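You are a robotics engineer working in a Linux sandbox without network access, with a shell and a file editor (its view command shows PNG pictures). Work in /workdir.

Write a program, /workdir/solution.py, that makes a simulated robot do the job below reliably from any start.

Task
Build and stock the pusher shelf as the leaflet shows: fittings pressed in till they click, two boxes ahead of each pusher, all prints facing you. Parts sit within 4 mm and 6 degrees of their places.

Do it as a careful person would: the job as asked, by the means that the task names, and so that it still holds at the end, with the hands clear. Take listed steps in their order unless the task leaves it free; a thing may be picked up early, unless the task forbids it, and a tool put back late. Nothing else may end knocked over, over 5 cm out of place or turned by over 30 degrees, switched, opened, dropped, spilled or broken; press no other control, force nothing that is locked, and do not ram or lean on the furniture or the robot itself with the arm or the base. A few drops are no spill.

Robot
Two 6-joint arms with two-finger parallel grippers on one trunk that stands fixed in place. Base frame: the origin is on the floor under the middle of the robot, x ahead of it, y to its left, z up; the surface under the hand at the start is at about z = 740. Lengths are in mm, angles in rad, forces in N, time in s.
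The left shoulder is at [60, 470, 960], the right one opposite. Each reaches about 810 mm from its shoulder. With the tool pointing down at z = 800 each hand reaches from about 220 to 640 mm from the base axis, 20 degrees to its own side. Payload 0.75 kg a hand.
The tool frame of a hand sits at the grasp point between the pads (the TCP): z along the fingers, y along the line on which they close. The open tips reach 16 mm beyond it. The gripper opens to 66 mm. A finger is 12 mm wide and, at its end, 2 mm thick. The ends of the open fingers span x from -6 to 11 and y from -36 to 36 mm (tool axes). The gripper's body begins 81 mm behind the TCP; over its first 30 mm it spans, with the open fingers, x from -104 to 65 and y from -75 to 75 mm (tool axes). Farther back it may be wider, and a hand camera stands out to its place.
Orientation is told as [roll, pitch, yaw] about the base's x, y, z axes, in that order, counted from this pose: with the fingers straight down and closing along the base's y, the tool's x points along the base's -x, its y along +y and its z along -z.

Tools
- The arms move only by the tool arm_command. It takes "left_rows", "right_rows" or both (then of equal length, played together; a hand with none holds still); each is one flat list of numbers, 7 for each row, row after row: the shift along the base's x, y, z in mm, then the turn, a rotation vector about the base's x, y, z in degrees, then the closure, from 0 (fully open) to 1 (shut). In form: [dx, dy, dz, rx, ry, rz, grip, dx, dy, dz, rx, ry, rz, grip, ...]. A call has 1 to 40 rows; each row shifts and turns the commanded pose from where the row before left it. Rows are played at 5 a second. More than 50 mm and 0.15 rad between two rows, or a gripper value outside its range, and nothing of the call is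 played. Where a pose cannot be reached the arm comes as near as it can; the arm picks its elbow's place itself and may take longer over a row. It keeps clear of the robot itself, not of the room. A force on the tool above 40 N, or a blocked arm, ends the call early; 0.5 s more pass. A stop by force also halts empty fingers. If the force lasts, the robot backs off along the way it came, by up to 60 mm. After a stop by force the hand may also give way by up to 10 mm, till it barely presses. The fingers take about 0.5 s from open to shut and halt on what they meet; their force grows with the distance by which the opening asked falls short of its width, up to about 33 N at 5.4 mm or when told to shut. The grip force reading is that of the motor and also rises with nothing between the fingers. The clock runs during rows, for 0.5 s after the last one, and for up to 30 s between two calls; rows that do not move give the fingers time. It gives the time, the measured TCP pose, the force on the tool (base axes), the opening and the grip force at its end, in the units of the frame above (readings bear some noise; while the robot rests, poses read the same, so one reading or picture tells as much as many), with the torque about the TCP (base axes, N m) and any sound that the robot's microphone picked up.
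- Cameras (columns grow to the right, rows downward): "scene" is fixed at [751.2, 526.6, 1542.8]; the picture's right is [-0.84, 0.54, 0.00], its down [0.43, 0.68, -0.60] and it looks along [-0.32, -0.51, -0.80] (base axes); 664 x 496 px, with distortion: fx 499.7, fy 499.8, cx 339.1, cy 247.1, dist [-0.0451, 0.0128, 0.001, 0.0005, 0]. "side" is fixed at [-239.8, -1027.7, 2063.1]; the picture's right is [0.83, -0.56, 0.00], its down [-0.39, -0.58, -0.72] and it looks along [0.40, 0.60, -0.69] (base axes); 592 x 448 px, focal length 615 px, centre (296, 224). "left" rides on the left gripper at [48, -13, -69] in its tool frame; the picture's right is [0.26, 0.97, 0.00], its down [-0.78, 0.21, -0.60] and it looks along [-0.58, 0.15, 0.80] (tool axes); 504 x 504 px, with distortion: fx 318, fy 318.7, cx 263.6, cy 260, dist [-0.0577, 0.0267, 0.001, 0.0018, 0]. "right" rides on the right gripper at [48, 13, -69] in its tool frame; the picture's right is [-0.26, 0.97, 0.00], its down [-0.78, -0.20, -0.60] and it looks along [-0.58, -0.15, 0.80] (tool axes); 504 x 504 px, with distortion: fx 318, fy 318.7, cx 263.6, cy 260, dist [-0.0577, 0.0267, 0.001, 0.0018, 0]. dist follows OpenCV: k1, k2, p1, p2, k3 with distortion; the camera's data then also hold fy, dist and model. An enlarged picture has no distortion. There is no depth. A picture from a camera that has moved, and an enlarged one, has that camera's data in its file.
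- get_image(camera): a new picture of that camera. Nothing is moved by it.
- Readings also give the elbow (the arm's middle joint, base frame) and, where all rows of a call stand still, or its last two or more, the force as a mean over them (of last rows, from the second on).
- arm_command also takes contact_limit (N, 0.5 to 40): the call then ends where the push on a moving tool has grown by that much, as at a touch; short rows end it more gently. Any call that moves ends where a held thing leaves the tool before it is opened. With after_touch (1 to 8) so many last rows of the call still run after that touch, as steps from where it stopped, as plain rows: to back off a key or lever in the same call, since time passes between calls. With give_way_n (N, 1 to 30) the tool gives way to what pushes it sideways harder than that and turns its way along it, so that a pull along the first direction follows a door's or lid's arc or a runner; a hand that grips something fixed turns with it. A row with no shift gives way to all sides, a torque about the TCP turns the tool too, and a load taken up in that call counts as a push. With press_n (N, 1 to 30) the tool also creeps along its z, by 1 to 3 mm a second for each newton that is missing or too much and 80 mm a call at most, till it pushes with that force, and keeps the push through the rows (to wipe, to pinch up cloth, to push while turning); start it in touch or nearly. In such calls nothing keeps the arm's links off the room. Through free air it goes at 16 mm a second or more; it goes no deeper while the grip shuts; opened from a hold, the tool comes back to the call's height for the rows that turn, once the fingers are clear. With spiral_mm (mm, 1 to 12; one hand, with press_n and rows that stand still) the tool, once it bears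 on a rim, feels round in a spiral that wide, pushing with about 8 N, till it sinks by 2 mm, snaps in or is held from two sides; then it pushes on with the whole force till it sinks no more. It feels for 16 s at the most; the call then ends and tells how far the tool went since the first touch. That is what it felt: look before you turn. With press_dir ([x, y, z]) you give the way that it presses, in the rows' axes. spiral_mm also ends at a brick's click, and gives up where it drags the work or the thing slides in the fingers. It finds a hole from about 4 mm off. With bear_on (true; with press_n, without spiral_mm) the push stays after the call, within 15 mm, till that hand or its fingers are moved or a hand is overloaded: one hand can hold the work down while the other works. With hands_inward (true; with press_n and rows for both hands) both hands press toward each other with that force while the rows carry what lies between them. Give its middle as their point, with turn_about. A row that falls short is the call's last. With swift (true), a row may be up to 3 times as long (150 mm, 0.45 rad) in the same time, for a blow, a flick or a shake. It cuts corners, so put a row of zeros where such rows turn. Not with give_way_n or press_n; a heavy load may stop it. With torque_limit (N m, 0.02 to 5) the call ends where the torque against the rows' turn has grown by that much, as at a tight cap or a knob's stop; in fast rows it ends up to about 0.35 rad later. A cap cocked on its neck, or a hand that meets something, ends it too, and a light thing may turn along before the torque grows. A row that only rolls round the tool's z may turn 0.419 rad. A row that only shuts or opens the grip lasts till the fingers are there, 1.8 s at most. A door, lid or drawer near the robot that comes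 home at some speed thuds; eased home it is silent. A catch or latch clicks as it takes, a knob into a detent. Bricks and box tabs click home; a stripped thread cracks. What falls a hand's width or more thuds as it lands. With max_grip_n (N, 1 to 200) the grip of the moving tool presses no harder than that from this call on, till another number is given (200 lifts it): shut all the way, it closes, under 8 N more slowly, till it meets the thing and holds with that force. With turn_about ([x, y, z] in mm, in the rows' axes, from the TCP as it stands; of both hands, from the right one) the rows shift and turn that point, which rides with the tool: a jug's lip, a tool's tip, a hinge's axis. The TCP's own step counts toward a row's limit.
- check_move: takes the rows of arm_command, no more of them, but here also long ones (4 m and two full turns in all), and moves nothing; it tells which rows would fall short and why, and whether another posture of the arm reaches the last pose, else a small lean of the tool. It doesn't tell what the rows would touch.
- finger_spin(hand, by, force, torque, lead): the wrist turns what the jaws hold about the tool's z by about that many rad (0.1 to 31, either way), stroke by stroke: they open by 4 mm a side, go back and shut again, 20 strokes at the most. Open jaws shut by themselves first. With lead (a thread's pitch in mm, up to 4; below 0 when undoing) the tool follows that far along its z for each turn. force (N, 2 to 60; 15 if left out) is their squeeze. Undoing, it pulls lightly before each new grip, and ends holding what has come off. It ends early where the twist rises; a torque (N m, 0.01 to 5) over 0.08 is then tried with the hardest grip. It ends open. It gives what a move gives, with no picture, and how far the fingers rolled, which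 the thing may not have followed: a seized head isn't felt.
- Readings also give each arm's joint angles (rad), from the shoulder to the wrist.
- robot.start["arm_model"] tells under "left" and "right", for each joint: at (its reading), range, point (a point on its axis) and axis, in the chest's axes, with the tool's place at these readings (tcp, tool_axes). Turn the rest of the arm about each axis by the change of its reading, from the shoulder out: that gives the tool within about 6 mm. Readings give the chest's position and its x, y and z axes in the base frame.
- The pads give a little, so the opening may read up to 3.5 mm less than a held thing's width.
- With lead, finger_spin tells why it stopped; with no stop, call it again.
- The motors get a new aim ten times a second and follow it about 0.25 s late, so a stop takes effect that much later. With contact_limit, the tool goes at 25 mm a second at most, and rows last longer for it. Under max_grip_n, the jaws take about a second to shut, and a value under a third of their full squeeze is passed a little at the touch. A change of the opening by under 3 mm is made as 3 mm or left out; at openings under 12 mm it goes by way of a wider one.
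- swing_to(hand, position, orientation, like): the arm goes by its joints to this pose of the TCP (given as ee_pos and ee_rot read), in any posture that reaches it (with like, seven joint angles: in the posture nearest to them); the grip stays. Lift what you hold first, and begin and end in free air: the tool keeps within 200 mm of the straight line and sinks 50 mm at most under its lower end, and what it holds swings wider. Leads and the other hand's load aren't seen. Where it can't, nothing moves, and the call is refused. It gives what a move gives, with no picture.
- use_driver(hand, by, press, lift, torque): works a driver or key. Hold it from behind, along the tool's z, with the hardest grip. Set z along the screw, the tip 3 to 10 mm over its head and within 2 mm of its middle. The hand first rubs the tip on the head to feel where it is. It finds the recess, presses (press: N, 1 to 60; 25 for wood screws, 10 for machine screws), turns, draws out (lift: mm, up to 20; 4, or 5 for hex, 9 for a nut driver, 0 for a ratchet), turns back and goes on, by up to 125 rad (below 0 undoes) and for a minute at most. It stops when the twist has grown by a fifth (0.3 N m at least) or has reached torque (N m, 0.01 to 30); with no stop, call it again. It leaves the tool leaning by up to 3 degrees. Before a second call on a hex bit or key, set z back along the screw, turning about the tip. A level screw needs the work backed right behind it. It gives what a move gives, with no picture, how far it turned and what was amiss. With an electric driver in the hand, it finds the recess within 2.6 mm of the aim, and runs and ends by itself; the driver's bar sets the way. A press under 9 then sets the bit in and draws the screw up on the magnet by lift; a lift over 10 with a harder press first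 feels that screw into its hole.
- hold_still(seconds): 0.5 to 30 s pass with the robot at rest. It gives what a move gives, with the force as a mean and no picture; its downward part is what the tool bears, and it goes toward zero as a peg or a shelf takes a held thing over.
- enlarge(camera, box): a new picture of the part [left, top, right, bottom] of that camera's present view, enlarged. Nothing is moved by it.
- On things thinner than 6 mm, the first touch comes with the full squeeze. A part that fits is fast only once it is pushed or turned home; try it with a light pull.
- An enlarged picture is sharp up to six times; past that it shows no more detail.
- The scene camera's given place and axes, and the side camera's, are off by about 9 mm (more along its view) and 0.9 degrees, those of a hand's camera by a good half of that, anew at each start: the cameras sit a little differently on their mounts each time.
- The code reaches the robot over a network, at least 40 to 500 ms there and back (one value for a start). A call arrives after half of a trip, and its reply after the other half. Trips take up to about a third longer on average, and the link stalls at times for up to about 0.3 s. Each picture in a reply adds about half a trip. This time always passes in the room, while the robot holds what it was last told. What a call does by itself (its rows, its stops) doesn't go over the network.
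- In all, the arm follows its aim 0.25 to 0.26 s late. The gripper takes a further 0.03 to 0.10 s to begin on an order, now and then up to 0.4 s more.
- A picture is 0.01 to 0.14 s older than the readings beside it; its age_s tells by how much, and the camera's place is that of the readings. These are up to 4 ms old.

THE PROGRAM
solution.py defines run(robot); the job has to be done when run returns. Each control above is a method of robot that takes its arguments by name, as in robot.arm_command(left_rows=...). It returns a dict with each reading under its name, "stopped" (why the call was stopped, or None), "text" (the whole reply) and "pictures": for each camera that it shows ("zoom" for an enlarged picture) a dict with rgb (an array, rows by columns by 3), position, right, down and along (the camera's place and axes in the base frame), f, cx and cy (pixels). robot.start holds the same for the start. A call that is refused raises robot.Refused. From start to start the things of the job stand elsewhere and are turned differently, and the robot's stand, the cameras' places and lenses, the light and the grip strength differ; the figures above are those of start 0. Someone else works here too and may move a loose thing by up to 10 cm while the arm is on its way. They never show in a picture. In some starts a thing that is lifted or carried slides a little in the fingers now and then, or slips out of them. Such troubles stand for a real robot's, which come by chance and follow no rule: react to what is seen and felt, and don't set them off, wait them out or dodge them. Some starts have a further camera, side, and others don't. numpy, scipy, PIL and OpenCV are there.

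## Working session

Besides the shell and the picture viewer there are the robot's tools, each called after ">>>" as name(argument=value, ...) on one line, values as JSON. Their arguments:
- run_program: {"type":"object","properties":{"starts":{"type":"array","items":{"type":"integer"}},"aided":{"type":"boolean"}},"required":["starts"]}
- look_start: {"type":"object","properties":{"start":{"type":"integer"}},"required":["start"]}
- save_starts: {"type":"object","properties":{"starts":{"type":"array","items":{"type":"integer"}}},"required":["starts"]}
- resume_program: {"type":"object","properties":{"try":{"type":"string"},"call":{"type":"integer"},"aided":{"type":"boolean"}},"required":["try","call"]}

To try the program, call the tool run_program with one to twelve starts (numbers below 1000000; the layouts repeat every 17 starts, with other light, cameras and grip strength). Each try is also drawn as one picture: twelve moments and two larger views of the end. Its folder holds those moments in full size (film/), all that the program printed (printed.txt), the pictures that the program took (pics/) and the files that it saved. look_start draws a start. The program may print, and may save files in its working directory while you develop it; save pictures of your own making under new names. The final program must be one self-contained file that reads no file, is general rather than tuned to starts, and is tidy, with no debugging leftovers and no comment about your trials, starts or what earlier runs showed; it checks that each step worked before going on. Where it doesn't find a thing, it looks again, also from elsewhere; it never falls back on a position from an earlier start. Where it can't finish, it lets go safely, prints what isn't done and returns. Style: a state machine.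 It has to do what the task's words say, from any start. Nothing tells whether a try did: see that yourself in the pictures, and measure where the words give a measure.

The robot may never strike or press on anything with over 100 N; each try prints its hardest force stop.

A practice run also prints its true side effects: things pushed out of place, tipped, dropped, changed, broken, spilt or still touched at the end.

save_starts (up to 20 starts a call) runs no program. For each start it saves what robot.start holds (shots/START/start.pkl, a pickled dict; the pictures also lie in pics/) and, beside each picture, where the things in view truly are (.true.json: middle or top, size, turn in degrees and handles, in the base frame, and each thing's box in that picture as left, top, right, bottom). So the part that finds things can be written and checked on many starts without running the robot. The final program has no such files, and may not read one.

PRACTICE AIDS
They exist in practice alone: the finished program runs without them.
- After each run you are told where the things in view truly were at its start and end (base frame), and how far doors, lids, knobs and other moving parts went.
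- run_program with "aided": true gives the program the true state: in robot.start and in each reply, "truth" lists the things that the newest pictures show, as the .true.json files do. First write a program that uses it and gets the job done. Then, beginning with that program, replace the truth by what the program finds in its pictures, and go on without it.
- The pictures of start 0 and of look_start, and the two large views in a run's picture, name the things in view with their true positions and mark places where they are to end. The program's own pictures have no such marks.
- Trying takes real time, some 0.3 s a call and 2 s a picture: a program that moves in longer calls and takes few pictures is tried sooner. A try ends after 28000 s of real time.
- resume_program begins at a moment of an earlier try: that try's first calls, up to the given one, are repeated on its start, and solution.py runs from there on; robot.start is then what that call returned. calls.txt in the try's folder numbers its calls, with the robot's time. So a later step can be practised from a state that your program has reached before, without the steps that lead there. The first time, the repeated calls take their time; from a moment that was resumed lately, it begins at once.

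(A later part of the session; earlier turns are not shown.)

```bash
cd /workdir; cat src/c_vision.py
```

```text
# ------------------------------------------------------------------------------------------------ vision

class View:
    """A picture of a hand camera, with the camera's pose and the pixels that the fingers leave free."""

    FINGER_HULLS = ([(x, y, 16) for x in (-2, 8.5) for y in (0, 2)] + [(x, y, -32) for x in (-19, 18) for y in (3.5, 23)],
                    [(x, y, z) for x, z in ((18, -30), (-19, -32), (25, -38), (27, -48), (-22, -50)) for y in (4, 25)])

    def __init__(self, picture, arm):
        self.side, self.joints = arm.side, arm.joints - arm.offsets
        self.pose = arm.tool @ arm.mount
        self.image = picture["rgb"].astype(np.float32)
        self.focal = np.array([picture["f"], picture.get("fy", picture["f"])])
        self.centre = np.array([picture["cx"], picture["cy"]])
        self.distortion = picture.get("dist")
        hidden = np.zeros(self.image.shape[:2], np.uint8)
        for side, hull in itertools.product((1, -1), self.FINGER_HULLS):
            corners = apply(invert(arm.mount), (np.array(hull) + [0, arm.width / 2, 0]) * [1, side, 1])
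            pixels = corners[:, :2] / np.maximum(corners[:, 2:], 6) * self.focal + self.centre
            cv2.fillConvexPoly(hidden, cv2.convexHull(pixels.astype(np.int32)), 1)
        self.free = 1 - cv2.dilate(hidden, np.ones((5, 5), np.uint8))
        self.others = NOTHING

    def without(self, things):
        """The same view with the pixels of these things blanked out."""
        view = copy.copy(self)
        view.free = self.free.copy()
        for corners in (corners for thing in things for corners in thing.hull.grown(1.5).corners()):
            if apply(invert(self.pose), corners)[:, Z].min() > 20:
                cv2.fillConvexPoly(view.free, cv2.convexHull(self.project(corners).astype(np.int32)), 0)
        return view

    def pixels(self, points):
        """Where points of the camera's frame appear."""
        flat = points[..., :2] / np.maximum(points[..., 2:], 1.0)
        if self.distortion is not None:
            k1, k2, p1, p2 = self.distortion[:4]
            x, y = flat[..., :1], flat[..., 1:]
            r = np.minimum(x * x + y * y, 2.0)
            flat = flat * (1 + k1 * r + k2 * r * r) + np.concatenate(
                [2 * p1 * x * y + p2 * (r + 2 * x * x), p1 * (r + 2 * y * y) + 2 * p2 * x * y], -1)
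        return flat * self.focal + self.centre

    def project(self, points):
        return self.pixels(apply(invert(self.pose), points))

    def rays(self, pixels):
        """The directions in which pixels look."""
        points = np.column_stack([(pixels - self.centre) / self.focal, np.ones(len(pixels))])
        points[:, :2] += (pixels - self.pixels(points)) / self.focal
        return unit(points @ self.pose[:3, :3].T)

    def shows(self, points):
        pixels = np.round(self.project(points)).astype(int)
        inside = np.clip(pixels, 3, np.array(self.free.shape[::-1]) - 4)
        ahead = (points - self.pose[:3, 3]) @ self.pose[:3, Z] > 20
        return ahead & (inside == pixels).all(-1) & (self.free[inside[..., 1], inside[..., 0]] > 0)

    def colours(self, points):
        """The colours at a grid of points."""
        return cv2.remap(self.image, self.project(points).astype(np.float32), None, cv2.INTER_LINEAR, borderMode=cv2.BORDER_REPLICATE)

    def edges_near(self, start, end, step, reach):
        """For each piece of an outline: its normal, and the offsets and strengths of the best edges along it."""
        normal = unit((end - start)[:, ::-1] * [1, -1])
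        offsets = np.arange(-int(reach) - 4, int(reach) + 5)
        along = start[:, None] + np.linspace(0.05, 0.95, 7)[:, None] * (end - start)[:, None]
        grid = (along[:, :, None] + offsets[:, None] * normal[:, None, None]).astype(np.float32)
        profile, free = (cv2.remap(image, grid.reshape(len(start), -1, 2), None, cv2.INTER_LINEAR)
                         .reshape(len(start), 7, len(offsets), -1) for image in (self.image, self.free))
        profile = profile.mean(1)
        slope = gaussian_filter1d(profile, 1.0, axis=1, order=1) / (profile.mean(2, keepdims=True) + 20)
        signed = np.maximum((slope * unit(step)[:, None]).sum(-1), 0)
        strength = np.where(norm(step)[:, None] > 0.24, signed, norm(slope)) / np.sqrt(3)
        before, here, after = strength[:, 3:-5], strength[:, 4:-4], strength[:, 5:-3]
        clear = free.min(1)[..., 0] > 0
        peaks = np.where((here > before) & (here >= after) & clear[:, 2:-6] & clear[:, 6:-2], here, 0)
        best = np.arange(len(start))[:, None], np.argsort(-peaks, 1)[:, :4]
        between_pixels = 0.5 * (before - after) / np.minimum(before - 2 * here + after, -1e-9)
        return normal, offsets[4:-4][best[1]] + between_pixels[best].clip(-0.5, 0.5), peaks[best]


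Match = namedtuple("Match", "support extent")


def best_change(values, slopes, offsets, belief, blur, weights, reach, starts):
    """The change of the values that lays most pieces on edges, sought from several random starts.

    Each piece moves along its normal by its slopes; the edges near it lie at the offsets.
    """
    unity = np.eye(len(values))
    scatter = np.linalg.inv(unity + slopes.T @ slopes * (2 * len(values) / len(slopes) / reach ** 2))
    changes = np.random.default_rng(0).multivariate_normal(0 * values, scatter, starts) * (np.arange(starts) > 1)[:, None]
    for widths in np.geomspace(reach / np.resize([2, 7, 4], starts), reach / 7, 7):
        errors, sigma = offsets - (changes @ slopes.T)[..., None], np.maximum(widths[:, None], blur)
        shares = belief * np.exp(-0.5 * (errors / sigma[..., None]) ** 2)
        totals = shares.sum(-1) + 0.1
        merits = np.log(totals) @ weights - ((values + changes) ** 2).sum(1)
        pull = 0.5 * weights / totals / sigma ** 2
        information = (slopes.T * (pull * (totals - 0.1))[:, None]) @ slopes + unity
        changes += np.linalg.solve(information, ((pull * (shares * errors).sum(-1)) @ slopes - values - changes)[..., None])[..., 0]
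    return changes[merits.argmax()]


def fit(views, things, place, spread, reaches, around=(), faint=0.015, initial=0.0, thorough=False):
    """Fits the outlines of things to the edges in the views.

    place(values) sets the poses of things and views; spread tells how far from zero each value may be.
    A thorough fit tries many starts, and asks of an edge that it be about as strong as expected.
    The match gives, for each view and thing, the share of the outline that lies on edges, and its extent.
    """
    spread = np.array(spread, float)
    values = initial / spread
    for reach in reaches:
        place(values * spread)
        scene = join([thing.parts for thing in (*things, *around)]) + TABLE_TOP
        pairs = [(i, j, *thing.outline(view, scene + view.others)) for i, view in enumerate(views)
                 for j, thing in enumerate(things)]
        pairs = [pair for pair in pairs if len(pair[2])]
        support, extent = np.zeros((2, len(views), len(things)))
        if not pairs:
            return Match(support, extent)

        def seen_at(trial):
            place(trial * spread)
            cameras = [invert(view.pose) for view in views]
            return [apply(cameras[i] @ things[j].pose, np.array([start, end])) for i, j, start, end, _ in pairs]

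        nudged = [seen_at(values + 1e-3 * nudge) for nudge in np.eye(len(values))]
        found = []
        for k, ((i, j, _, _, step), ends) in enumerate(zip(pairs, seen_at(values))):
            pixels = views[i].pixels(ends)
            normal, offsets, strengths = views[i].edges_near(*pixels, step, reach)
            moved = views[i].pixels(np.array([trial[k] for trial in nudged])) - pixels
            blur = np.hypot(0.6, 0.3 * views[i].focal[0] / ends[0, :, Z])
            found.append(((moved.mean(1) * normal).sum(-1).T / 1e-3, offsets, strengths, blur,
                          norm(step), np.full(len(step), i * len(things) + j)))
        slopes, offsets, strengths, blur, contrast, owner = map(np.concatenate, zip(*found))
        weights = np.minimum(0.25 + contrast, 1)
        belief, strict = (strengths ** 2 / (strengths ** 2 + least ** 2) for least in (faint, np.maximum(faint, 0.12 * contrast[:, None])))
        change = best_change(values, slopes, offsets, strict if thorough else belief, blur, weights, reach, 48 if thorough else 1)
        values += change
    place(values * spread)
    errors = offsets - (slopes @ change)[:, None]
    on_edge = (belief * np.exp(-0.5 * (errors / (1.5 * blur[:, None])) ** 2)).max(1)
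    np.add.at(support.ravel(), owner, weights * on_edge)
    np.add.at(extent.ravel(), owner, weights)
    return Match(support, extent)


def share(match, index=0):
    """How much of a thing's outline lies on edges; a short outline counts for less."""
    return match.support[:, index].sum() / (match.extent[:, index].sum() + 3)


def hues(image):
    """For each name of a colour, where the picture has it."""
    brightness = image.max(-1)
    greys = (image.min(-1) > 0.8 * brightness) & (brightness > 70) & (brightness < 250)
    grey = np.median(image[greys], 0) if greys.sum() > 500 else np.full(3, 180.0)
    hue, saturation, value = cv2.split(cv2.cvtColor((image / grey).astype(np.float32), cv2.COLOR_RGB2HSV))
    lit, warm = value > 0.3, (hue > 5) & (hue < 50)
    return {"dark": (value < 0.5) & (saturation < 0.3), "pale": (value > 0.5) & (saturation < 0.22),
            "wood": lit & warm & (hue > 22) & (saturation > 0.2) & (saturation < 0.62),
            "yellow": lit & (hue > 42) & (hue < 70) & (saturation > 0.5),
            "orange": lit & warm & (hue < 34) & (saturation > 0.52),
            "teal": lit & (hue > 155) & (hue < 205) & (saturation > 0.3),
            "purple": lit & (hue > 245) & (hue < 305) & (saturation > 0.28)}


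class Chart:
    """Views laid flat over a part of the table, at any height, to search them for shapes."""

    CELL, STOREY = 2.5, 4.5
    Eye = namedtuple("Eye", "pose focal shows")

    def __init__(self, views, low, high):
        self.views, self.storeys = views, {}
        self.x, self.y = np.meshgrid(*(np.arange(a, b, self.CELL) for a, b in zip(low, high)))
        self.hues = [hues(view.image) for view in views]

    def storey(self, level):
        """Edges at that height, as twice their angle in a complex number, and where each view shows it."""
        if level not in self.storeys:
            points = np.dstack([self.x, self.y, np.full_like(self.x, TABLE + level * self.STOREY)])
            edges, looks = 0, []
            for view in self.views:
                rays = points - view.pose[:3, 3]
                weight = view.shows(points) * abs(rays[..., Z]) * 300.0 ** 2 / norm(rays) ** 3
                flat = np.log(view.colours(points) + 20)
                flat -= cv2.GaussianBlur(flat, (0, 0), 2)
                slope = cv2.Sobel(flat, -1, 1, 0, scale=1 / 8) + 1j * cv2.Sobel(flat, -1, 0, 1, scale=1 / 8)
                power = (abs(slope) ** 2).sum(-1)
                edges = edges + weight * (slope ** 2).sum(-1) / (power + cv2.GaussianBlur(power, (0, 0), 1.5) + 0.02 ** 2)
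                looks.append((view.project(points).astype(np.float32), weight))
            total = sum(weight for _, weight in looks) + 0.1
            self.storeys[level] = edges / total, [(pixels, weight / total) for pixels, weight in looks]
        return self.storeys[level]

    def tint(self, hue, height):
        _, looks = self.storey(round(height / self.STOREY))
        return sum(weight * cv2.remap(known[hue].astype(np.float32), pixels, None, cv2.INTER_LINEAR)
                   for known, (pixels, weight) in zip(self.hues, looks))

    def stencil(self, thing):
        """The level edges of a thing that show from above: their middles, directions and weights."""
        found = []
        for x, y in itertools.product((-140, 140), repeat=2):
            eye = self.Eye(shift(x, y, TABLE + 400), [900.0], lambda points: np.ones(len(points), bool))
            start, end, step = thing.outline(eye, thing.parts + TABLE_TOP)
            start, end = apply(thing.pose, start), apply(thing.pose, end)
            level = abs(unit(end - start)[:, Z]) < 0.3
            found.append(((start + end)[level] / 2, np.where(abs(unit(end - start)[level, Y]) > 0.7, 1, -1),
                          np.minimum(0.25 + norm(step[level]), 1)))
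        return map(np.concatenate, zip(*found))

    def search(self, kind, rest, count):
        """The likeliest poses of a kind of thing that lies in a given way."""
        thing = Thing(kind, shift(z=TABLE) @ rest)
        points, signs, weights = self.stencil(thing)
        levels = np.round((points[:, Z] - TABLE) / self.STOREY).astype(int)
        radius = int(norm(points[:, :2]).max() / self.CELL) + 2
        yaws = np.linspace(0, 2 * np.pi, 4 * min(radius, 26), endpoint=False)
        scores = np.zeros((len(yaws),) + self.x.shape, np.float32)
        for level in (level for level in set(levels) if weights[levels == level].sum() > 0.06 * weights.sum()):
            here = levels == level
            for score, yaw in zip(scores, yaws):
                cells = np.round(apply(turn(Z, yaw), points[here]) / self.CELL).astype(int) + radius
                kernel = np.zeros((2 * radius + 1,) * 2, np.float32)
                np.add.at(kernel, (cells[:, Y], cells[:, X]), (signs * weights)[here] / weights.sum())
                aligned = (self.storey(level)[0] * np.exp(-2j * yaw)).real.astype(np.float32)
                score += cv2.filter2D(aligned, -1, kernel, borderType=cv2.BORDER_CONSTANT)
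        tint = self.tint(thing.shape.hue, 0.8 * (points[:, Z].max() - TABLE) if kind in BOX_LOOKS else 9)
        best = scores.max(0) * np.clip(2 * cv2.blur(tint, (radius // 3,) * 2), 0, 1)
        rows, columns = np.nonzero((best == cv2.dilate(best, np.ones((7, 7)))) & (best > 0.04))
        return [on_table(self.x[cell], self.y[cell], yaws[scores[:, cell[0], cell[1]].argmax()]) @ rest
                for cell in sorted(zip(rows, columns), key=lambda cell: -best[cell])[:count]]


def slid(pose, values):
    """A pose shifted along the table and turned about the upright through its origin."""
    return make_pose(turn(Z, values[2])[:3, :3] @ pose[:3, :3], pose[:3, 3] + [*values[:2], 0])


def settle(views, thing, around=(), reaches=(7, 4, 3)):
    """Slides a thing on the table until it fits the views, each of which may be a little off."""
    start, cameras = thing.pose, np.array([view.pose for view in views]).reshape(-1, 4, 4)

    def place(values):
        thing.pose = slid(start, values[:3])
        for view, pose in zip(views, cameras @ shift(*values[3:].reshape(-1, 3).T)):
            view.pose = pose

    match = fit(views, [thing], place, [6, 6, 0.12] + [0.7] * 3 * len(views), reaches, around)
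    for view, pose in zip(views, cameras):
        view.pose = pose
    return match


class FingerEdges:
    """The outline of the fingers near their tips, which shows where the hand's camera sits."""

    parts, pose = NOTHING, np.eye(4)

    def __init__(self, widths):
        self.widths = widths

    def outline(self, view, scene):
        found = []
        for side in (1, -1):
            front, back, outer, front_root, back_root = (
                np.array([[8.2, 0, 16], [-1.4, -0.1, 16], [8.2, 2, 16], [14.1, 14.2, -13], [-14.6, 3.35, -21]])
                + [0, self.widths[view] / 2, 0]) * [1, side, 1]
            for start, end, marks in ((outer, front_root, np.linspace(0.05, 1, 6)), (back_root, back, np.linspace(0, 0.95, 6)),
                                      (back, front, np.linspace(0.15, 0.85, 4))):
                points = start + marks[:, None] * (end - start)
                found.append((points[:-1], points[1:], np.full((len(marks) - 1, 3), float(side))))
        return [np.concatenate(column) for column in zip(*found)]


def moved_mount(mount, values):
    """A camera's mount shifted, and turned about the fingertips."""
    return shift(*TIP) @ twist(values) @ shift(*-TIP) @ mount


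def calibrate_mount(arm, widths):
    """Finds the camera's place on the hand from views of the fingers at several widths."""
    nominal = arm.mount

    def place(values):
        arm.mount = moved_mount(nominal, values)
        for view in widths:
            view.pose, view.free[:] = arm.mount, 1

    return fit(list(widths), [FingerEdges(widths)], place, [4, 4, 4, 0.006, 0.006, 0.006], (50, 30, 20, 10, 6, 3, 3), faint=0.05)


def calibration(arms, views, things, leeway):
    """The unknowns of a calibration: the things, the joints' offsets and what is left of the cameras' error."""
    offsets = np.array([arm.offsets for arm in arms.values()])
    mounts, starts = [arm.mount for arm in arms.values()], [thing.pose for thing in things]
    owners = np.array([list(arms).index(view.side) for view in views])
    joints = np.array([view.joints for view in views])
    spread = np.concatenate([np.tile(np.array([25, 25, 0.08]) * leeway, len(things)),
                             np.tile([0.03 * leeway] * 6 + [0.2] * 3 + [0.006] * 3, len(arms)),
                             np.tile([0.5] * 3 + [0.002] * 3, len(views))])

    def place(values):
        slides, errors, own = np.split(values, np.cumsum([3 * len(things), 12 * len(arms)]))
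        for thing, start, slide in zip(things, starts, slides.reshape(-1, 3)):
            thing.pose = slid(start, slide)
        cameras = np.zeros((len(views), 4, 4))
        for k, (arm, error) in enumerate(zip(arms.values(), errors.reshape(-1, 12))):
            arm.offsets, arm.mount = offsets[k] + error[:6], moved_mount(mounts[k], error[6:])
            cameras[owners == k] = tool_pose(arm.side, joints[owners == k] + arm.offsets) @ arm.mount
        for view, pose in zip(views, cameras @ twist(own.reshape(-1, 6))):
            view.pose = pose

    return place, spread


def sight_deck(views):
    """Where the deck seems to be in each view that shows it; the views need not be calibrated."""
    sightings = {}
    for view in (view for view in views if view.shows(np.array([[540.0, 0.0, TABLE]]))[0]):
        least = 0.55
        for pose, quarter in itertools.product(Chart([view], (330, -300), (800, 320)).search("slab", np.eye(4), 2), (0, 1)):
            start = pose @ turn(Z, quarter * np.pi / 2)
            slab = Thing("slab", start)

            def place(values):
                slab.pose = start @ twist(values)

            found = share(fit([view], [slab], place, [25, 25, 20, 0.05, 0.05, 0.05], (30, 20, 12, 8, 5, 3), faint=0.05))
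            if found > least and view.shows(slab.hull.corners()[0, 1::2]).sum() > 2:
                least, sightings[view] = found, slab.pose
    return sightings


def calibrate_on_deck(arms, sightings):
    """Calibrates the joints, given where the deck seems to be in each of several views; gives the deck."""
    poses = np.array(list(sightings.values()))
    askew = yaw_of(poses)[:, None] - yaw_of(poses)
    apart = norm(poses[:, None, :2, 3] - poses[:, :2, 3]) + 150 * abs(np.sin(askew))
    middle = apart.sum(1).argmin()
    slab = Thing("slab", on_table(*poses[middle, :2, 3], yaw_of(poses[middle])))
    corners = slab.shape.hull.corners()[0, 1::2]
    seen = {view: view.project(apply(pose @ turn(Z, np.pi * (np.cos(angle) < 0)), corners))
            for view, pose, angle, off in zip(sightings, poses, askew[middle], apart[middle]) if off < 130}
    views = list(seen)
    place, spread = calibration(arms, views, [slab], 1.0)

    def errors(values, scale):
        place(values * spread)
        misses = np.array([(view.project(apply(slab.pose, corners)) - pixels).ravel() / 2 for view, pixels in seen.items()])
        return np.concatenate([values, (misses / np.hypot(1, norm(misses) / scale)[:, None]).ravel()])

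    values = np.zeros(len(spread))
    for scale in (25, 10, 5):
        values = least_squares(errors, values, args=[scale], max_nfev=6).x
    place(values * spread)
    fit(views, [slab], *calibration(arms, views, [slab], 0.7), (12, 8, 5), faint=0.05)
    decks = [Thing("deck", slab.pose @ turn(Z, flip)) for flip in (0, np.pi)]
    return max(decks, key=lambda deck: share(settle(views, deck, reaches=(3, 3))))


def best_views(views, thing, count=4):
    """The views that show most of a thing, from nearest."""
    corners = thing.hull.corners().reshape(-1, 3)
    merit = np.array([view.shows(corners).mean() ** 2 / norm(corners.mean(0) - view.pose[:3, 3]) for view in views])
    return [views[i] for i in np.argsort(-merit)[:count] if merit[i] > 0]


def likeness(views, thing):
    """How well the light and dark of a thing, and the green tint of a clear one, agree with the views."""
    sums, tints = np.zeros(3), []
    for view in views:
        corners = view.project(thing.hull.corners().reshape(-1, 3))
        cell = max(1.0, 1.5 * view.focal[0] / norm(thing.pose[:3, 3] - view.pose[:3, 3]))
        low = np.maximum(corners.min(0) - 8 * cell, 0)
        high = np.maximum(np.minimum(corners.max(0) + 8 * cell, view.free.shape[::-1]), low + 2 * cell)
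        pixels = np.dstack(np.meshgrid(*(np.arange(a, b, cell) for a, b in zip(low, high))))
        _, drawn = (thing.parts + TABLE_TOP).trace(view.pose[:3, 3], view.rays(pixels.reshape(-1, 2)))
        seen, free = (cv2.remap(image, pixels.astype(np.float32), None, cv2.INTER_LINEAR) for image in (view.image, view.free))
        inside = np.zeros_like(free)
        cv2.fillConvexPoly(inside, cv2.convexHull(((corners - low) / cell).astype(np.int32)), 1)
        inside = (cv2.dilate(inside, np.ones((7, 7))) & cv2.erode(free, np.ones((5, 5)))) > 0
        drawn, seen = np.log(drawn.reshape(seen.shape)), np.log(seen + 20)
        tinted, greenness = (drawn @ [-2, 1, 1] > 0.03) & (thing.parts.looks[-1, 3] < 1), seen @ [-2, 1, 1]
        if min((inside & tinted).sum(), (inside & ~tinted).sum()) > 100:
            tints.append(np.median(greenness[inside & tinted]) - np.median(greenness[inside & ~tinted]))
        drawn, seen = (np.tanh(8 * (cv2.GaussianBlur(image, (0, 0), 0.8) - cv2.GaussianBlur(image, (0, 0), 3)))[inside]
                       for image in (drawn, seen))
        sums += [(drawn * seen).sum(), (drawn * drawn).sum(), (seen * seen).sum()]
    return sums[0] / np.sqrt((sums[1] + 5) * (sums[2] + 5)) + 8 * np.clip(tints or 0, -0.05, 0.05).mean()


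def merit_of(views, thing, reaches=(7, 4, 3)):
    """Fits a thing to its best views, and tells how likely it is to be there."""
    views = best_views(views, thing)
    return share(settle(views, thing, reaches=reaches)) * (0.5 + likeness(views, thing))


def turned_about(thing):
    """The same thing the other way round, with its main block in the same place."""
    pivot = shift(*thing.parts.poses[0, :3, 3])
    return Thing(thing.kind, pivot @ turn(Z, np.pi) @ invert(pivot) @ thing.pose)


def candidates(chart, kind, rests, count):
    """Fitted guesses at where things of a kind lie, each with its merit."""
    things = [Thing(kind, pose) for rest in rests for pose in chart.search(kind, rest, count)]
    if kind not in (*BOX_LOOKS, "stand"):
        things += [turned_about(thing) for thing in things]
    return [(merit_of(chart.views, thing), thing) for thing in things]


def polished(views, thing):
    """The best fit among the poses that a long thing is easily mistaken in."""
    rivals = [Thing(thing.kind, thing.pose @ shift(*(slide * thing.shape.length))) for slide in (0, -10, 10, -22, 22)]
    best = max(rivals, key=lambda rival: merit_of(views, rival))
    return max((best, turned_about(best)), key=lambda rival: merit_of(views, rival))


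def read_prints(views, box, around):
    """Turns the pose of a box so that the jar is upright on its front; tells how sure that is."""
    x, z = np.meshgrid(np.arange(-21, 22, 2.0), np.arange(3, 80, 2.0))
    prints = {-1: (abs(x) < 12) & (z > 35) & (z < 64), 1: (abs(x) < 15) & (z > 6) & (z < 34)}
    scene = join([thing.parts for thing in (box, *around)])
    poses = [box.pose @ shift(z=41) @ flip @ shift(z=-41) for flip in (np.eye(4), *(turn(k, np.pi) for k in (X, Y, Z)))]
    scores = 0.25 * np.array([pose[Z, Z] > 0.9 for pose in poses])
    for view, (k, pose), face in itertools.product(views, enumerate(poses), prints):
        points = apply(pose, np.dstack([x, np.full_like(x, 14.0 * face), z]))
        rays = (points - view.pose[:3, 3]).reshape(-1, 3)
        facing = -face * unit(rays.mean(0)) @ pose[:3, Y]
        if facing > 0.15:
            seen = view.shows(points).ravel() & ((scene + view.others).trace(view.pose[:3, 3], unit(rays))[0] > norm(rays) - 2)
            if seen.mean() > 0.6:
                whiteness = view.colours(points).min(-1).ravel()[seen]
                agreement = np.nan_to_num(np.corrcoef(whiteness, prints[face].ravel()[seen])[0, 1])
                scores[k] += agreement * seen.mean() ** 2 * min(1.0, 700 * facing / norm(rays.mean(0)))
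    box.pose = poses[scores.argmax()]
    return scores.max() - np.sort(scores)[-2]
```

```bash
cd /workdir; cat src/d_arm.py src/f_eyes.py
```

```text
# -------------------------------------------------------------------------------------------------- arms

Load = namedtuple("Load", "thing grip pose")
LEVER = np.array([1, 1, 1, 200, 200, 200])


class Link:
    """The robot's controls, with its newest readings and what it has heard."""

    def __init__(self, robot):
        self.robot = robot
        self.readings = dict(robot.start)
        self.clicks = 0

    def call(self, control, **arguments):
        try:
            reply = getattr(self.robot, control)(**arguments)
        except self.robot.Refused as refusal:
            raise Trouble(f"{control} was refused: {refusal}") from refusal
        self.readings.update(reply)
        self.clicks += any(sound in str(reply.get("heard")) for sound in ("snap", "click"))
        return reply


class Arm:
    """One arm.  Its joints and its tool are the true ones: the readings plus the calibrated offsets.

    A joint rests below the motor's aim by its sag, and trails it by its play, so the aim is kept count of.
    """

    SAG = np.array([0, -18, -11, 0, 1, 0]) * 1e-3
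    PLAY = np.array([4, 13, 7, 2.5, 1.5, 5]) * 1e-3
    STIFFNESS = np.array([200.0, 265.0, 227.0, 40.0, 37.0, 25.0])

    def __init__(self, link, side):
        self.link, self.side = link, side
        self.offsets = self.usual_offsets = np.zeros(6)
        self.aim = self.read_joints
        self.closure = 0.0
        self.load = None
        along = unit(np.array([-0.577, 0.1526 * SIGN[side], 0.8024]))
        right = unit(np.array([0.1526 * SIGN[side], 0.577, 0.0]))
        self.mount = make_pose(np.array([right, np.cross(along, right), along]).T, [47.9, -12.7 * SIGN[side], -69.1])

    def reading(self, name):
        return np.array(self.link.readings[f"{self.side}_{name}"], float)

    @property
    def read_joints(self):
        rotation = Rotation.from_euler("xyz", self.reading("ee_rot")).as_matrix()
        return solve_joints(self.side, make_pose(rotation, self.reading("ee_pos")) @ TOOL_DOWN)

    @property
    def joints(self):
        return self.read_joints + self.offsets

    @property
    def lead(self):
        return self.aim - self.read_joints

    @property
    def tool(self):
        return tool_pose(self.side, self.joints)

    @property
    def width(self):
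        return float(self.reading("width"))

    @property
    def is_bearing(self):
        return self.reading("contact_force")[Z] > 9

    @property
    def holding(self):
        """Whether the fingers still have the width of their load between them."""
        return self.load is not None and max(0.6, self.load.grip.width - 4) < self.width < self.load.grip.width + 3

    def blocks(self, joints=None):
        """The arm with its load, now or at other joint angles."""
        joints = self.joints if joints is None else joints
        body = arm_blocks(self.side, joints, self.width)
        return body + self.load.thing.shape.hull.at(tool_pose(self.side, joints) @ self.load.pose) if self.load else body

    def send(self, rows, **options):
        """Plays rows of shifts and turns; a stop, a pose out of reach or a lost load is trouble."""
        for first in range(0, len(rows), 40):
            flat = [float(value) for row in rows[first:first + 40] for value in (*row, self.closure)]
            reply = self.link.call("arm_command", **{f"{self.side}_rows": flat}, **options)
            short, lost = "out of reach" in reply["text"], self.load and not self.holding
            if reply["stopped"] or short or lost or options:
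                self.aim = self.read_joints - self.SAG * bool(reply["stopped"])
            if self.load:
                self.load.thing.pose = self.tool @ self.load.pose
            if lost:
                raise Trouble(f"the {self.load.thing.kind} has left the {self.side} hand")
            if short:
                raise Trouble(f"the {self.side} arm cannot reach that far")
            if reply["stopped"] and not options:
                raise Trouble(f"the {self.side} arm was stopped: {reply['stopped']}")

    def play(self, aims, stride):
        """Moves the motors' aim through joint angles."""
        rows, aims = [], [self.aim, *(np.array(aims) - self.offsets)]
        for first, last in zip(aims, aims[1:]):
            for count in itertools.count(1):
                poses = tool_pose(self.side, np.linspace(first, last, count + 1) + self.SAG)
                steps = difference(poses[:-1], poses[1:])
                if norm(steps[:, :3]).max() <= stride and norm(steps[:, 3:]).max() <= min(0.14, stride / 200):
                    break
            rows += list(steps / [1, 1, 1, DEG, DEG, DEG]) + [np.zeros(6)] * (stride > 30)
        self.aim = aims[-1]
        self.send(rows + [np.zeros(6)] * (1 + (stride > 10)))

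    def follow(self, path, stride=45.0, free=True):
        """Moves through joint angles, leading each joint by its play; a free move also corrects the count of the aim."""
        self.offsets = self.usual_offsets + (self.offsets - self.usual_offsets) * np.exp(-norm(path[-1] - self.joints) ** 2)
        mark, lead, aims = self.joints, np.clip(self.lead, -self.PLAY, self.PLAY), []
        for joints in path:
            moving = abs(joints - mark) > 0.001
            mark, lead = np.where(moving, joints, mark), np.where(moving, np.sign(joints - mark) * self.PLAY, lead)
            aims.append(joints + lead)
        self.play(aims, stride)
        if free:
            self.aim = self.aim - np.clip(0.45 * (path[-1] - self.joints), -stride / 1500, stride / 1500)

    def line_to(self, goal, stride):
        path = solve_joints(self.side, between(self.tool, goal, int(norm(difference(self.tool, goal) * LEVER) / stride) + 1))
        if joint_room(path[1:]).min() < min(-0.15, joint_room(path[0])):
            raise Trouble(f"the {self.side} arm cannot reach that far")
        return path[1:]

    def go_straight(self, goal, stride=20.0, free=True):
        self.follow(self.line_to(goal, stride), stride * 1.2, free)

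    def haul(self, goal):
        """Moves the tool in a straight line and keeps up the force that it exerts."""
        self.play(self.line_to(goal, 10.0) + self.lead, 12.0)

    def home_in(self, goal, point=TIP, tolerance=1.0, tries=3, height_weight=0.7):
        """Brings a point of the tool frame, and the yaw, to their goal; gives what is left.

        Small errors are taken up by the wrist and the shoulder alone, as the other joints stick.  Where the
        tool bears on something, it goes no lower.
        """
        weights, wanted_place = np.array([1, 1, height_weight, 70]), apply(goal, point)
        for attempt in itertools.count():
            if self.is_bearing:
                goal = shift(z=max((apply(self.tool, point) - apply(goal, point))[Z], 0)) @ goal
            error = difference(self.tool @ shift(*point), goal @ shift(*point))[[0, 1, 2, 5]]
            if abs(error * weights).max() < tolerance or attempt == tries:
                if self.is_bearing:
                    self.ease()
                return wanted_place - apply(self.tool, point)
            if norm(error[:2]) > 3:
                change = solve_joints(self.side, goal) - self.joints
            else:
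                slopes = jacobian(self.side, self.joints, point)[[0, 1, 2, 5]]
                used, wanted = ([1, 3, 4, 5], [0, 1, 2, 3]) if abs(error * weights)[Z] > 0.7 * tolerance else ([3, 4, 5], [0, 1, 3])
                change = np.zeros(6)
                change[used] = np.linalg.solve(slopes[wanted][:, used], error[wanted])
            self.follow([self.joints + change], 8.0)

    def rise(self, height):
        self.go_straight(raised(self.side, self.tool, height))

    def back_off(self):
        """Draws an empty hand back along its fingers, and lifts a full one, as far as the joints allow."""
        ways = ((0, 50), (25, 40)) if self.load else ((65, 0), (40, 30), (0, 60))
        goals = [raised(self.side, self.tool @ shift(z=-back), height) for back, height in ways]
        self.go_straight(max(goals, key=lambda goal: min(joint_room(solve_joints(self.side, goal)), -0.05)))

    def push(self, force, point=TIP):
        """Leans on a point with this much more downward force, giving each joint its share."""
        torques = jacobian(self.side, self.joints, point)[Z] * -force / 1000
        self.play([self.joints + self.lead + torques / self.STIFFNESS], 4.0)

    def press(self, limit, point=TIP):
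        """Pushes down harder and harder, till something clicks or the force is at its limit."""
        clicks = self.link.clicks
        for _ in range(int(limit / 5) + 2):
            if self.link.clicks > clicks or self.reading("contact_force")[Z] > limit - 2:
                break
            self.push(5, point)

    def take_weight(self):
        """Pulls up till the tips rise, and from then on counts that pull as sag; gives it, to be counted back."""
        floor = apply(self.tool, TIP)[Z]
        for _ in range(5):
            if apply(self.tool, TIP)[Z] < floor + 2:
                self.push(-4)
        burden = self.lead - np.clip(self.lead, -self.PLAY, self.PLAY)
        self.aim = self.aim - burden
        return burden

    def feel_in(self, force):
        """Feels round for the opening that the load stands on the rim of."""
        self.send([np.zeros(6)], press_n=force, spiral_mm=4, press_dir=[0, 0, -1])

    def ease(self):
        """Takes back the force that the tool exerts."""
        self.play([self.joints], 10.0)

    def open_to(self, width):
        closure = float(np.clip(1 - width / FULL_OPENING, 0, 1))
        if closure != self.closure:
            self.closure = closure
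            self.send([np.zeros(6)])

    def take(self, thing, grip):
        """Shuts the fingers on a thing, which they centre and square up between them."""
        self.open_to(0)
        seen = difference(invert(grip.pose) @ shift(*apply(grip.pose, TIP)),
                          invert(self.tool) @ thing.pose @ shift(*apply(grip.pose, TIP)))
        self.load = Load(thing, grip, shift(*TIP) @ twist(seen * [1, 0, 1, 0, 1, 0]) @ shift(*-TIP) @ invert(grip.pose))
        if not self.holding:
            raise Trouble(f"the {self.side} hand has missed the {thing.kind}")
        thing.base = None

    def let_go(self, play):
        self.load = None
        self.open_to(self.width + play)


# ----------------------------------------------------------------------------------------------- looking

FIXED = np.zeros(6)
ON_TABLE = np.array([4, 4, 0, 0, 0, 0.04])
IN_SLOT = np.array([1.5, 1.5, 1, 0.04, 0.015, 0.015])
BORNE = np.array([6, 6, 3, 0.02, 0.02, 0.12])
ON_DECK = np.array([2.5, 2.5, 2.5, 0.08, 0.04, 0.03])
JOINT_DRIFT = np.array([0.003, 0.003, 0.003, 0.006, 0.006, 0.006])
FAR, NEAR = (26, 16, 9, 5, 3), (18, 12, 12, 8, 5, 3, 3)
FOUND, SURE = 0.3, 0.45

# Viewpoints of the left arm, mirrored for the right: x, y, azimuth, elevation, distance and roll.
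DECK_VIEWS = ((0, 0, -10, 45, 380, 25), (0, 0, -85, 48, 340, -20), (0, 0, -125, 58, 350, 0), (0, 0, -45, 70, 330, 40))
CLOSE_VIEWS = ((0, 0, -30, 80, 360, 0), (0, 0, 15, 58, 340, 0), (0, 0, -85, 58, 340, 0))
TABLE_VIEWS = ((370, 60, -25, 78, 370, 0), (560, 60, -35, 62, 400, 0), (330, 330, 0, 80, 400, 0), (600, 340, 0, 68, 410, 0),
               (480, 430, -75, 85, 400, 0), (480, 230, -80, 62, 370, 0), (480, 330, 70, 65, 360, 0))
TABLE_REGION = np.array([[190.0, -520.0], [850.0, 580.0]])


class Eyes:
    """Takes pictures with the hand cameras and brings the world up to date from them."""

    def __init__(self, link, world):
        self.link, self.world, self.arms = link, world, world.arms

    def look(self, arm, target=None, radius=110.0):
        """A view from where the hand is; with a target, the part around it enlarged."""
        if target is None:
            picture = self.link.call("get_image", camera=arm.side)["pictures"][arm.side]
        else:
            lens = self.link.robot.start["pictures"][arm.side]
            x, y, depth = apply(invert(arm.tool @ arm.mount), target)
            size = min(lens["rgb"].shape[:2])
            half = np.clip(radius * lens["f"] / depth, 45, size / 2)
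            column, row = np.clip(np.array([x, y]) * lens["f"] / depth + [lens["cx"], lens["cy"]], half, size - half)
            box = [int(edge) for edge in (column - half, row - half, column + half, row + half)]
            picture = self.link.call("enlarge", camera=arm.side, box=box)["pictures"]["zoom"]
        view, other = View(picture, arm), self.arms[OTHER[arm.side]]
        view.others = arm_blocks(other.side, other.joints, other.width)
        return view

    def measure(self, views, freedoms, reaches, steady=None):
        """Fits things, each with its freedom, and the drift of the joints, except those of a steady arm.

        Gives the share of each outline that fits.  Nothing is changed if the first thing is not there.
        """
        world, things = self.world, list(freedoms)
        starts = np.array([world.local_pose(thing) for thing in things])
        pivots = np.array([make_pose(start[:3, :3], TIP) if thing in world.holders
                           else shift(*thing.shape.hull.at(start).corners().mean((0, 1))) for thing, start in zip(things, starts)])
        spreads = np.array([FIXED if side == steady else JOINT_DRIFT for side in self.arms] + list(freedoms.values()))
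        initial = np.array([arm.offsets - arm.usual_offsets for arm in self.arms.values()] + [FIXED] * len(things))
        free = spreads > 0

        def place(values):
            motions = initial.copy()
            motions[free] = values
            for arm, drift in zip(self.arms.values(), motions):
                arm.offsets = arm.usual_offsets + drift
            for view in views:
                arm = self.arms[view.side]
                view.pose = tool_pose(arm.side, view.joints + arm.offsets) @ arm.mount
            world.set_local_poses(dict(zip(things, pivots @ twist(motions[2:]) @ invert(pivots) @ starts)))

        around = [thing for thing in world.things if thing not in freedoms]
        match = fit(views, things, place, spreads[free], reaches, around, initial=initial[free], thorough=True)
        shares = {thing: share(match, index) for index, thing in enumerate(things)}
        if shares[things[0]] < FOUND:
            place(initial[free])
        world.set_local_poses({thing: start for thing, start in zip(things[1:], starts[1:])
                               if shares[thing] < (FOUND if thing in world.holders or thing.base else SURE)})
        return shares

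    def freedom(self, thing):
        """How far a thing may have shifted and turned; the ends of the clear fence are too faint to tell its slide."""
        world = self.world
        if thing in world.holders:
            _, closing, along = abs(world.local_pose(thing)[:3, :3])
            return np.append((2.5 - 2.1 * closing) * [thing.kind != "fence", 1, 1], 0.04 + 0.04 * closing - 0.025 * along)
        if thing.base is world.stand:
            return IN_SLOT
        return ON_DECK if thing in world.aboard else ON_TABLE

    def landmarks(self, views, *things):
        """Things, and the others near them that the views show, each with its freedom."""
        hulls = join([thing.hull for thing in things])
        near = [thing for thing in self.world.things if thing.kind != "leaflet" and not (thing.base and thing.kind in BOX_LOOKS)
                and thing.hull.gap(hulls, 80) < 80 and any(view.shows(thing.hull.corners()).any() for view in views)]
        return {thing: FIXED if thing.base and thing not in things else self.freedom(thing) for thing in (*things, *near)}

    def catch(self, views, thing):
        """Tries a thing at several poses near its own, as it may have slid, and keeps the one that fits best."""
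        world = self.world
        steady = OTHER[world.holders[thing].side] if thing in world.holders else None
        freedoms = {thing: 1.5 * self.freedom(thing), **{rider: FIXED for rider in world.things if rider.base is thing}}

        def present():
            return world.local_pose(thing), [arm.offsets for arm in self.arms.values()]

        def restore(pose, offsets):
            for arm, own in zip(self.arms.values(), offsets):
                arm.offsets = own
            world.set_local_poses({thing: pose})

        pose, offsets = best = present()
        least = FOUND
        for slide in thing.shape.slides:
            restore(pose @ shift(*slide), offsets)
            found = self.measure(views, freedoms, FAR, steady)[thing] - 0.09 * slide.any()
            if found > least:
                least, best = found, present()
        restore(*best)

    def confirm(self, views, *things, afresh=False):
        """Measures things among their neighbours; it is trouble if one is not about where it was."""
        shares = dict.fromkeys(things, 0) if afresh else self.measure(views, self.landmarks(views, *things), NEAR)
        doubtful = [thing for thing in things if shares[thing] < SURE]
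        for thing in dict.fromkeys(thing.base or thing for thing in doubtful):
            self.catch(views, thing)
        if doubtful:
            shares = self.measure(views, self.landmarks(views, *things), NEAR)
        for thing in things:
            if shares[thing] < FOUND:
                raise Trouble(f"the {thing.kind} is not where it was")

    # -- finding things

    def find(self, views, wanted, region, toppled=False):
        """Searches a region for things that are not known yet, as many of each kind as are wanted."""
        world, wanted = self.world, Counter(wanted)
        chart = Chart([view.without(world.things) for view in views], *region)
        guesses = [guess for kind, count in wanted.items() for guess in
                   candidates(chart, kind, SHAPES[kind].rests[:None if toppled or kind == "divider" else 1], 2 * count + 2)]
        for merit, thing in sorted(guesses, key=lambda guess: -guess[0]):
            known = join([other.hull for other in world.things if other.kind != "leaflet"])
            if merit > FOUND and wanted[thing.kind] > 0 and thing.hull.gap(known, 5) > -3:
                wanted[thing.kind] -= 1
                world.things.append(thing if thing.kind in BOX_LOOKS else polished(chart.views, thing))

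    def audit(self, views):
        """Checks the things that the views show: forgets the parts that are gone, and finds deck and stand anew."""
        world = self.world
        for thing in (world.deck, world.stand, *world.loose):
            shown = [view for view in best_views(views, thing) if view.shows(thing.hull.corners()).mean() > 0.7]
            if len(shown) < 2:
                continue
            if thing in (world.deck, world.stand):
                self.catch(shown, thing)
                if self.measure(shown, self.landmarks(shown, thing), NEAR)[thing] < SURE:
                    self.follow(views, thing)
            elif self.measure(shown, self.landmarks(shown, thing), NEAR)[thing] * (0.5 + likeness(shown, thing)) < SURE:
                world.things.remove(thing)

    def follow(self, views, base):
        """Looks for the deck or the stand near its old place; what it carries goes along."""
        world = self.world
        chart = Chart(views, base.pose[:2, 3] - 260, base.pose[:2, 3] + 260)
        merit, found = max(candidates(chart, "slab" if base is world.deck else "stand", [np.eye(4)], 3),
                           key=lambda guess: guess[0], default=(0, None))
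        if merit > FOUND:
            world.set_local_poses({base: found.pose @ turn(Z, np.pi * (found.pose[:2, X] @ base.pose[:2, X] < 0))})

    def find_stand_parts(self, views):
        """Finds which way round the stand is, by its flag, and what it holds."""
        stand = self.world.stand

        def yellowness(pose):
            card = apply(pose @ IN_STAND["flag"], [(x, 0, z) for x in (-12, 0, 12) for z in (35, 55, 75)])
            return sum((view.shows(card) & hues(view.image)["yellow"][tuple(view.project(card).astype(int).clip(0, 500).T[::-1])]).sum()
                       for view in views)

        stand.pose = max((stand.pose, stand.pose @ turn(Z, np.pi)), key=yellowness)
        self.world.expect_in_stand(IN_STAND)

    def find_leaflet(self, views):
        """The leaflet's board stands behind the deck; if it is not seen, it is taken to be right behind it."""
        world = self.world
        back, (x, y) = world.deck.hull.corners()[..., X].max(), world.deck.pose[:2, 3]
        chart = Chart([view.without(world.things) for view in views], (x + 60, y - 200), (x + 330, y + 200))
        boards = [Thing("leaflet", on_table(*pose[:2, 3], FACING_ROBOT + wrap(2 * (yaw_of(pose) - FACING_ROBOT)) / 2))
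                  for pose in chart.search("leaflet", np.eye(4), 4)]
        guesses = [(share(settle(best_views(views, board, 5), board, reaches=(20, 12, 7, 4, 3))), board) for board in boards]
        guesses = [(found, board) for found, board in guesses if found > 0.45 and board.pose[X, 3] > back]
        world.things.append(max(guesses, key=lambda guess: guess[0])[1] if guesses
                            else Thing("leaflet", on_table(back + 50, y, FACING_ROBOT)))

    def recalibrate(self, views, reaches):
        things = [thing for thing in self.world.things if thing.kind in ("deck", "stand", *BOX_LOOKS)]
        fit(views, things, *calibration(self.arms, views, things, 0.5), reaches)
        for arm in self.arms.values():
            arm.usual_offsets = arm.offsets
```

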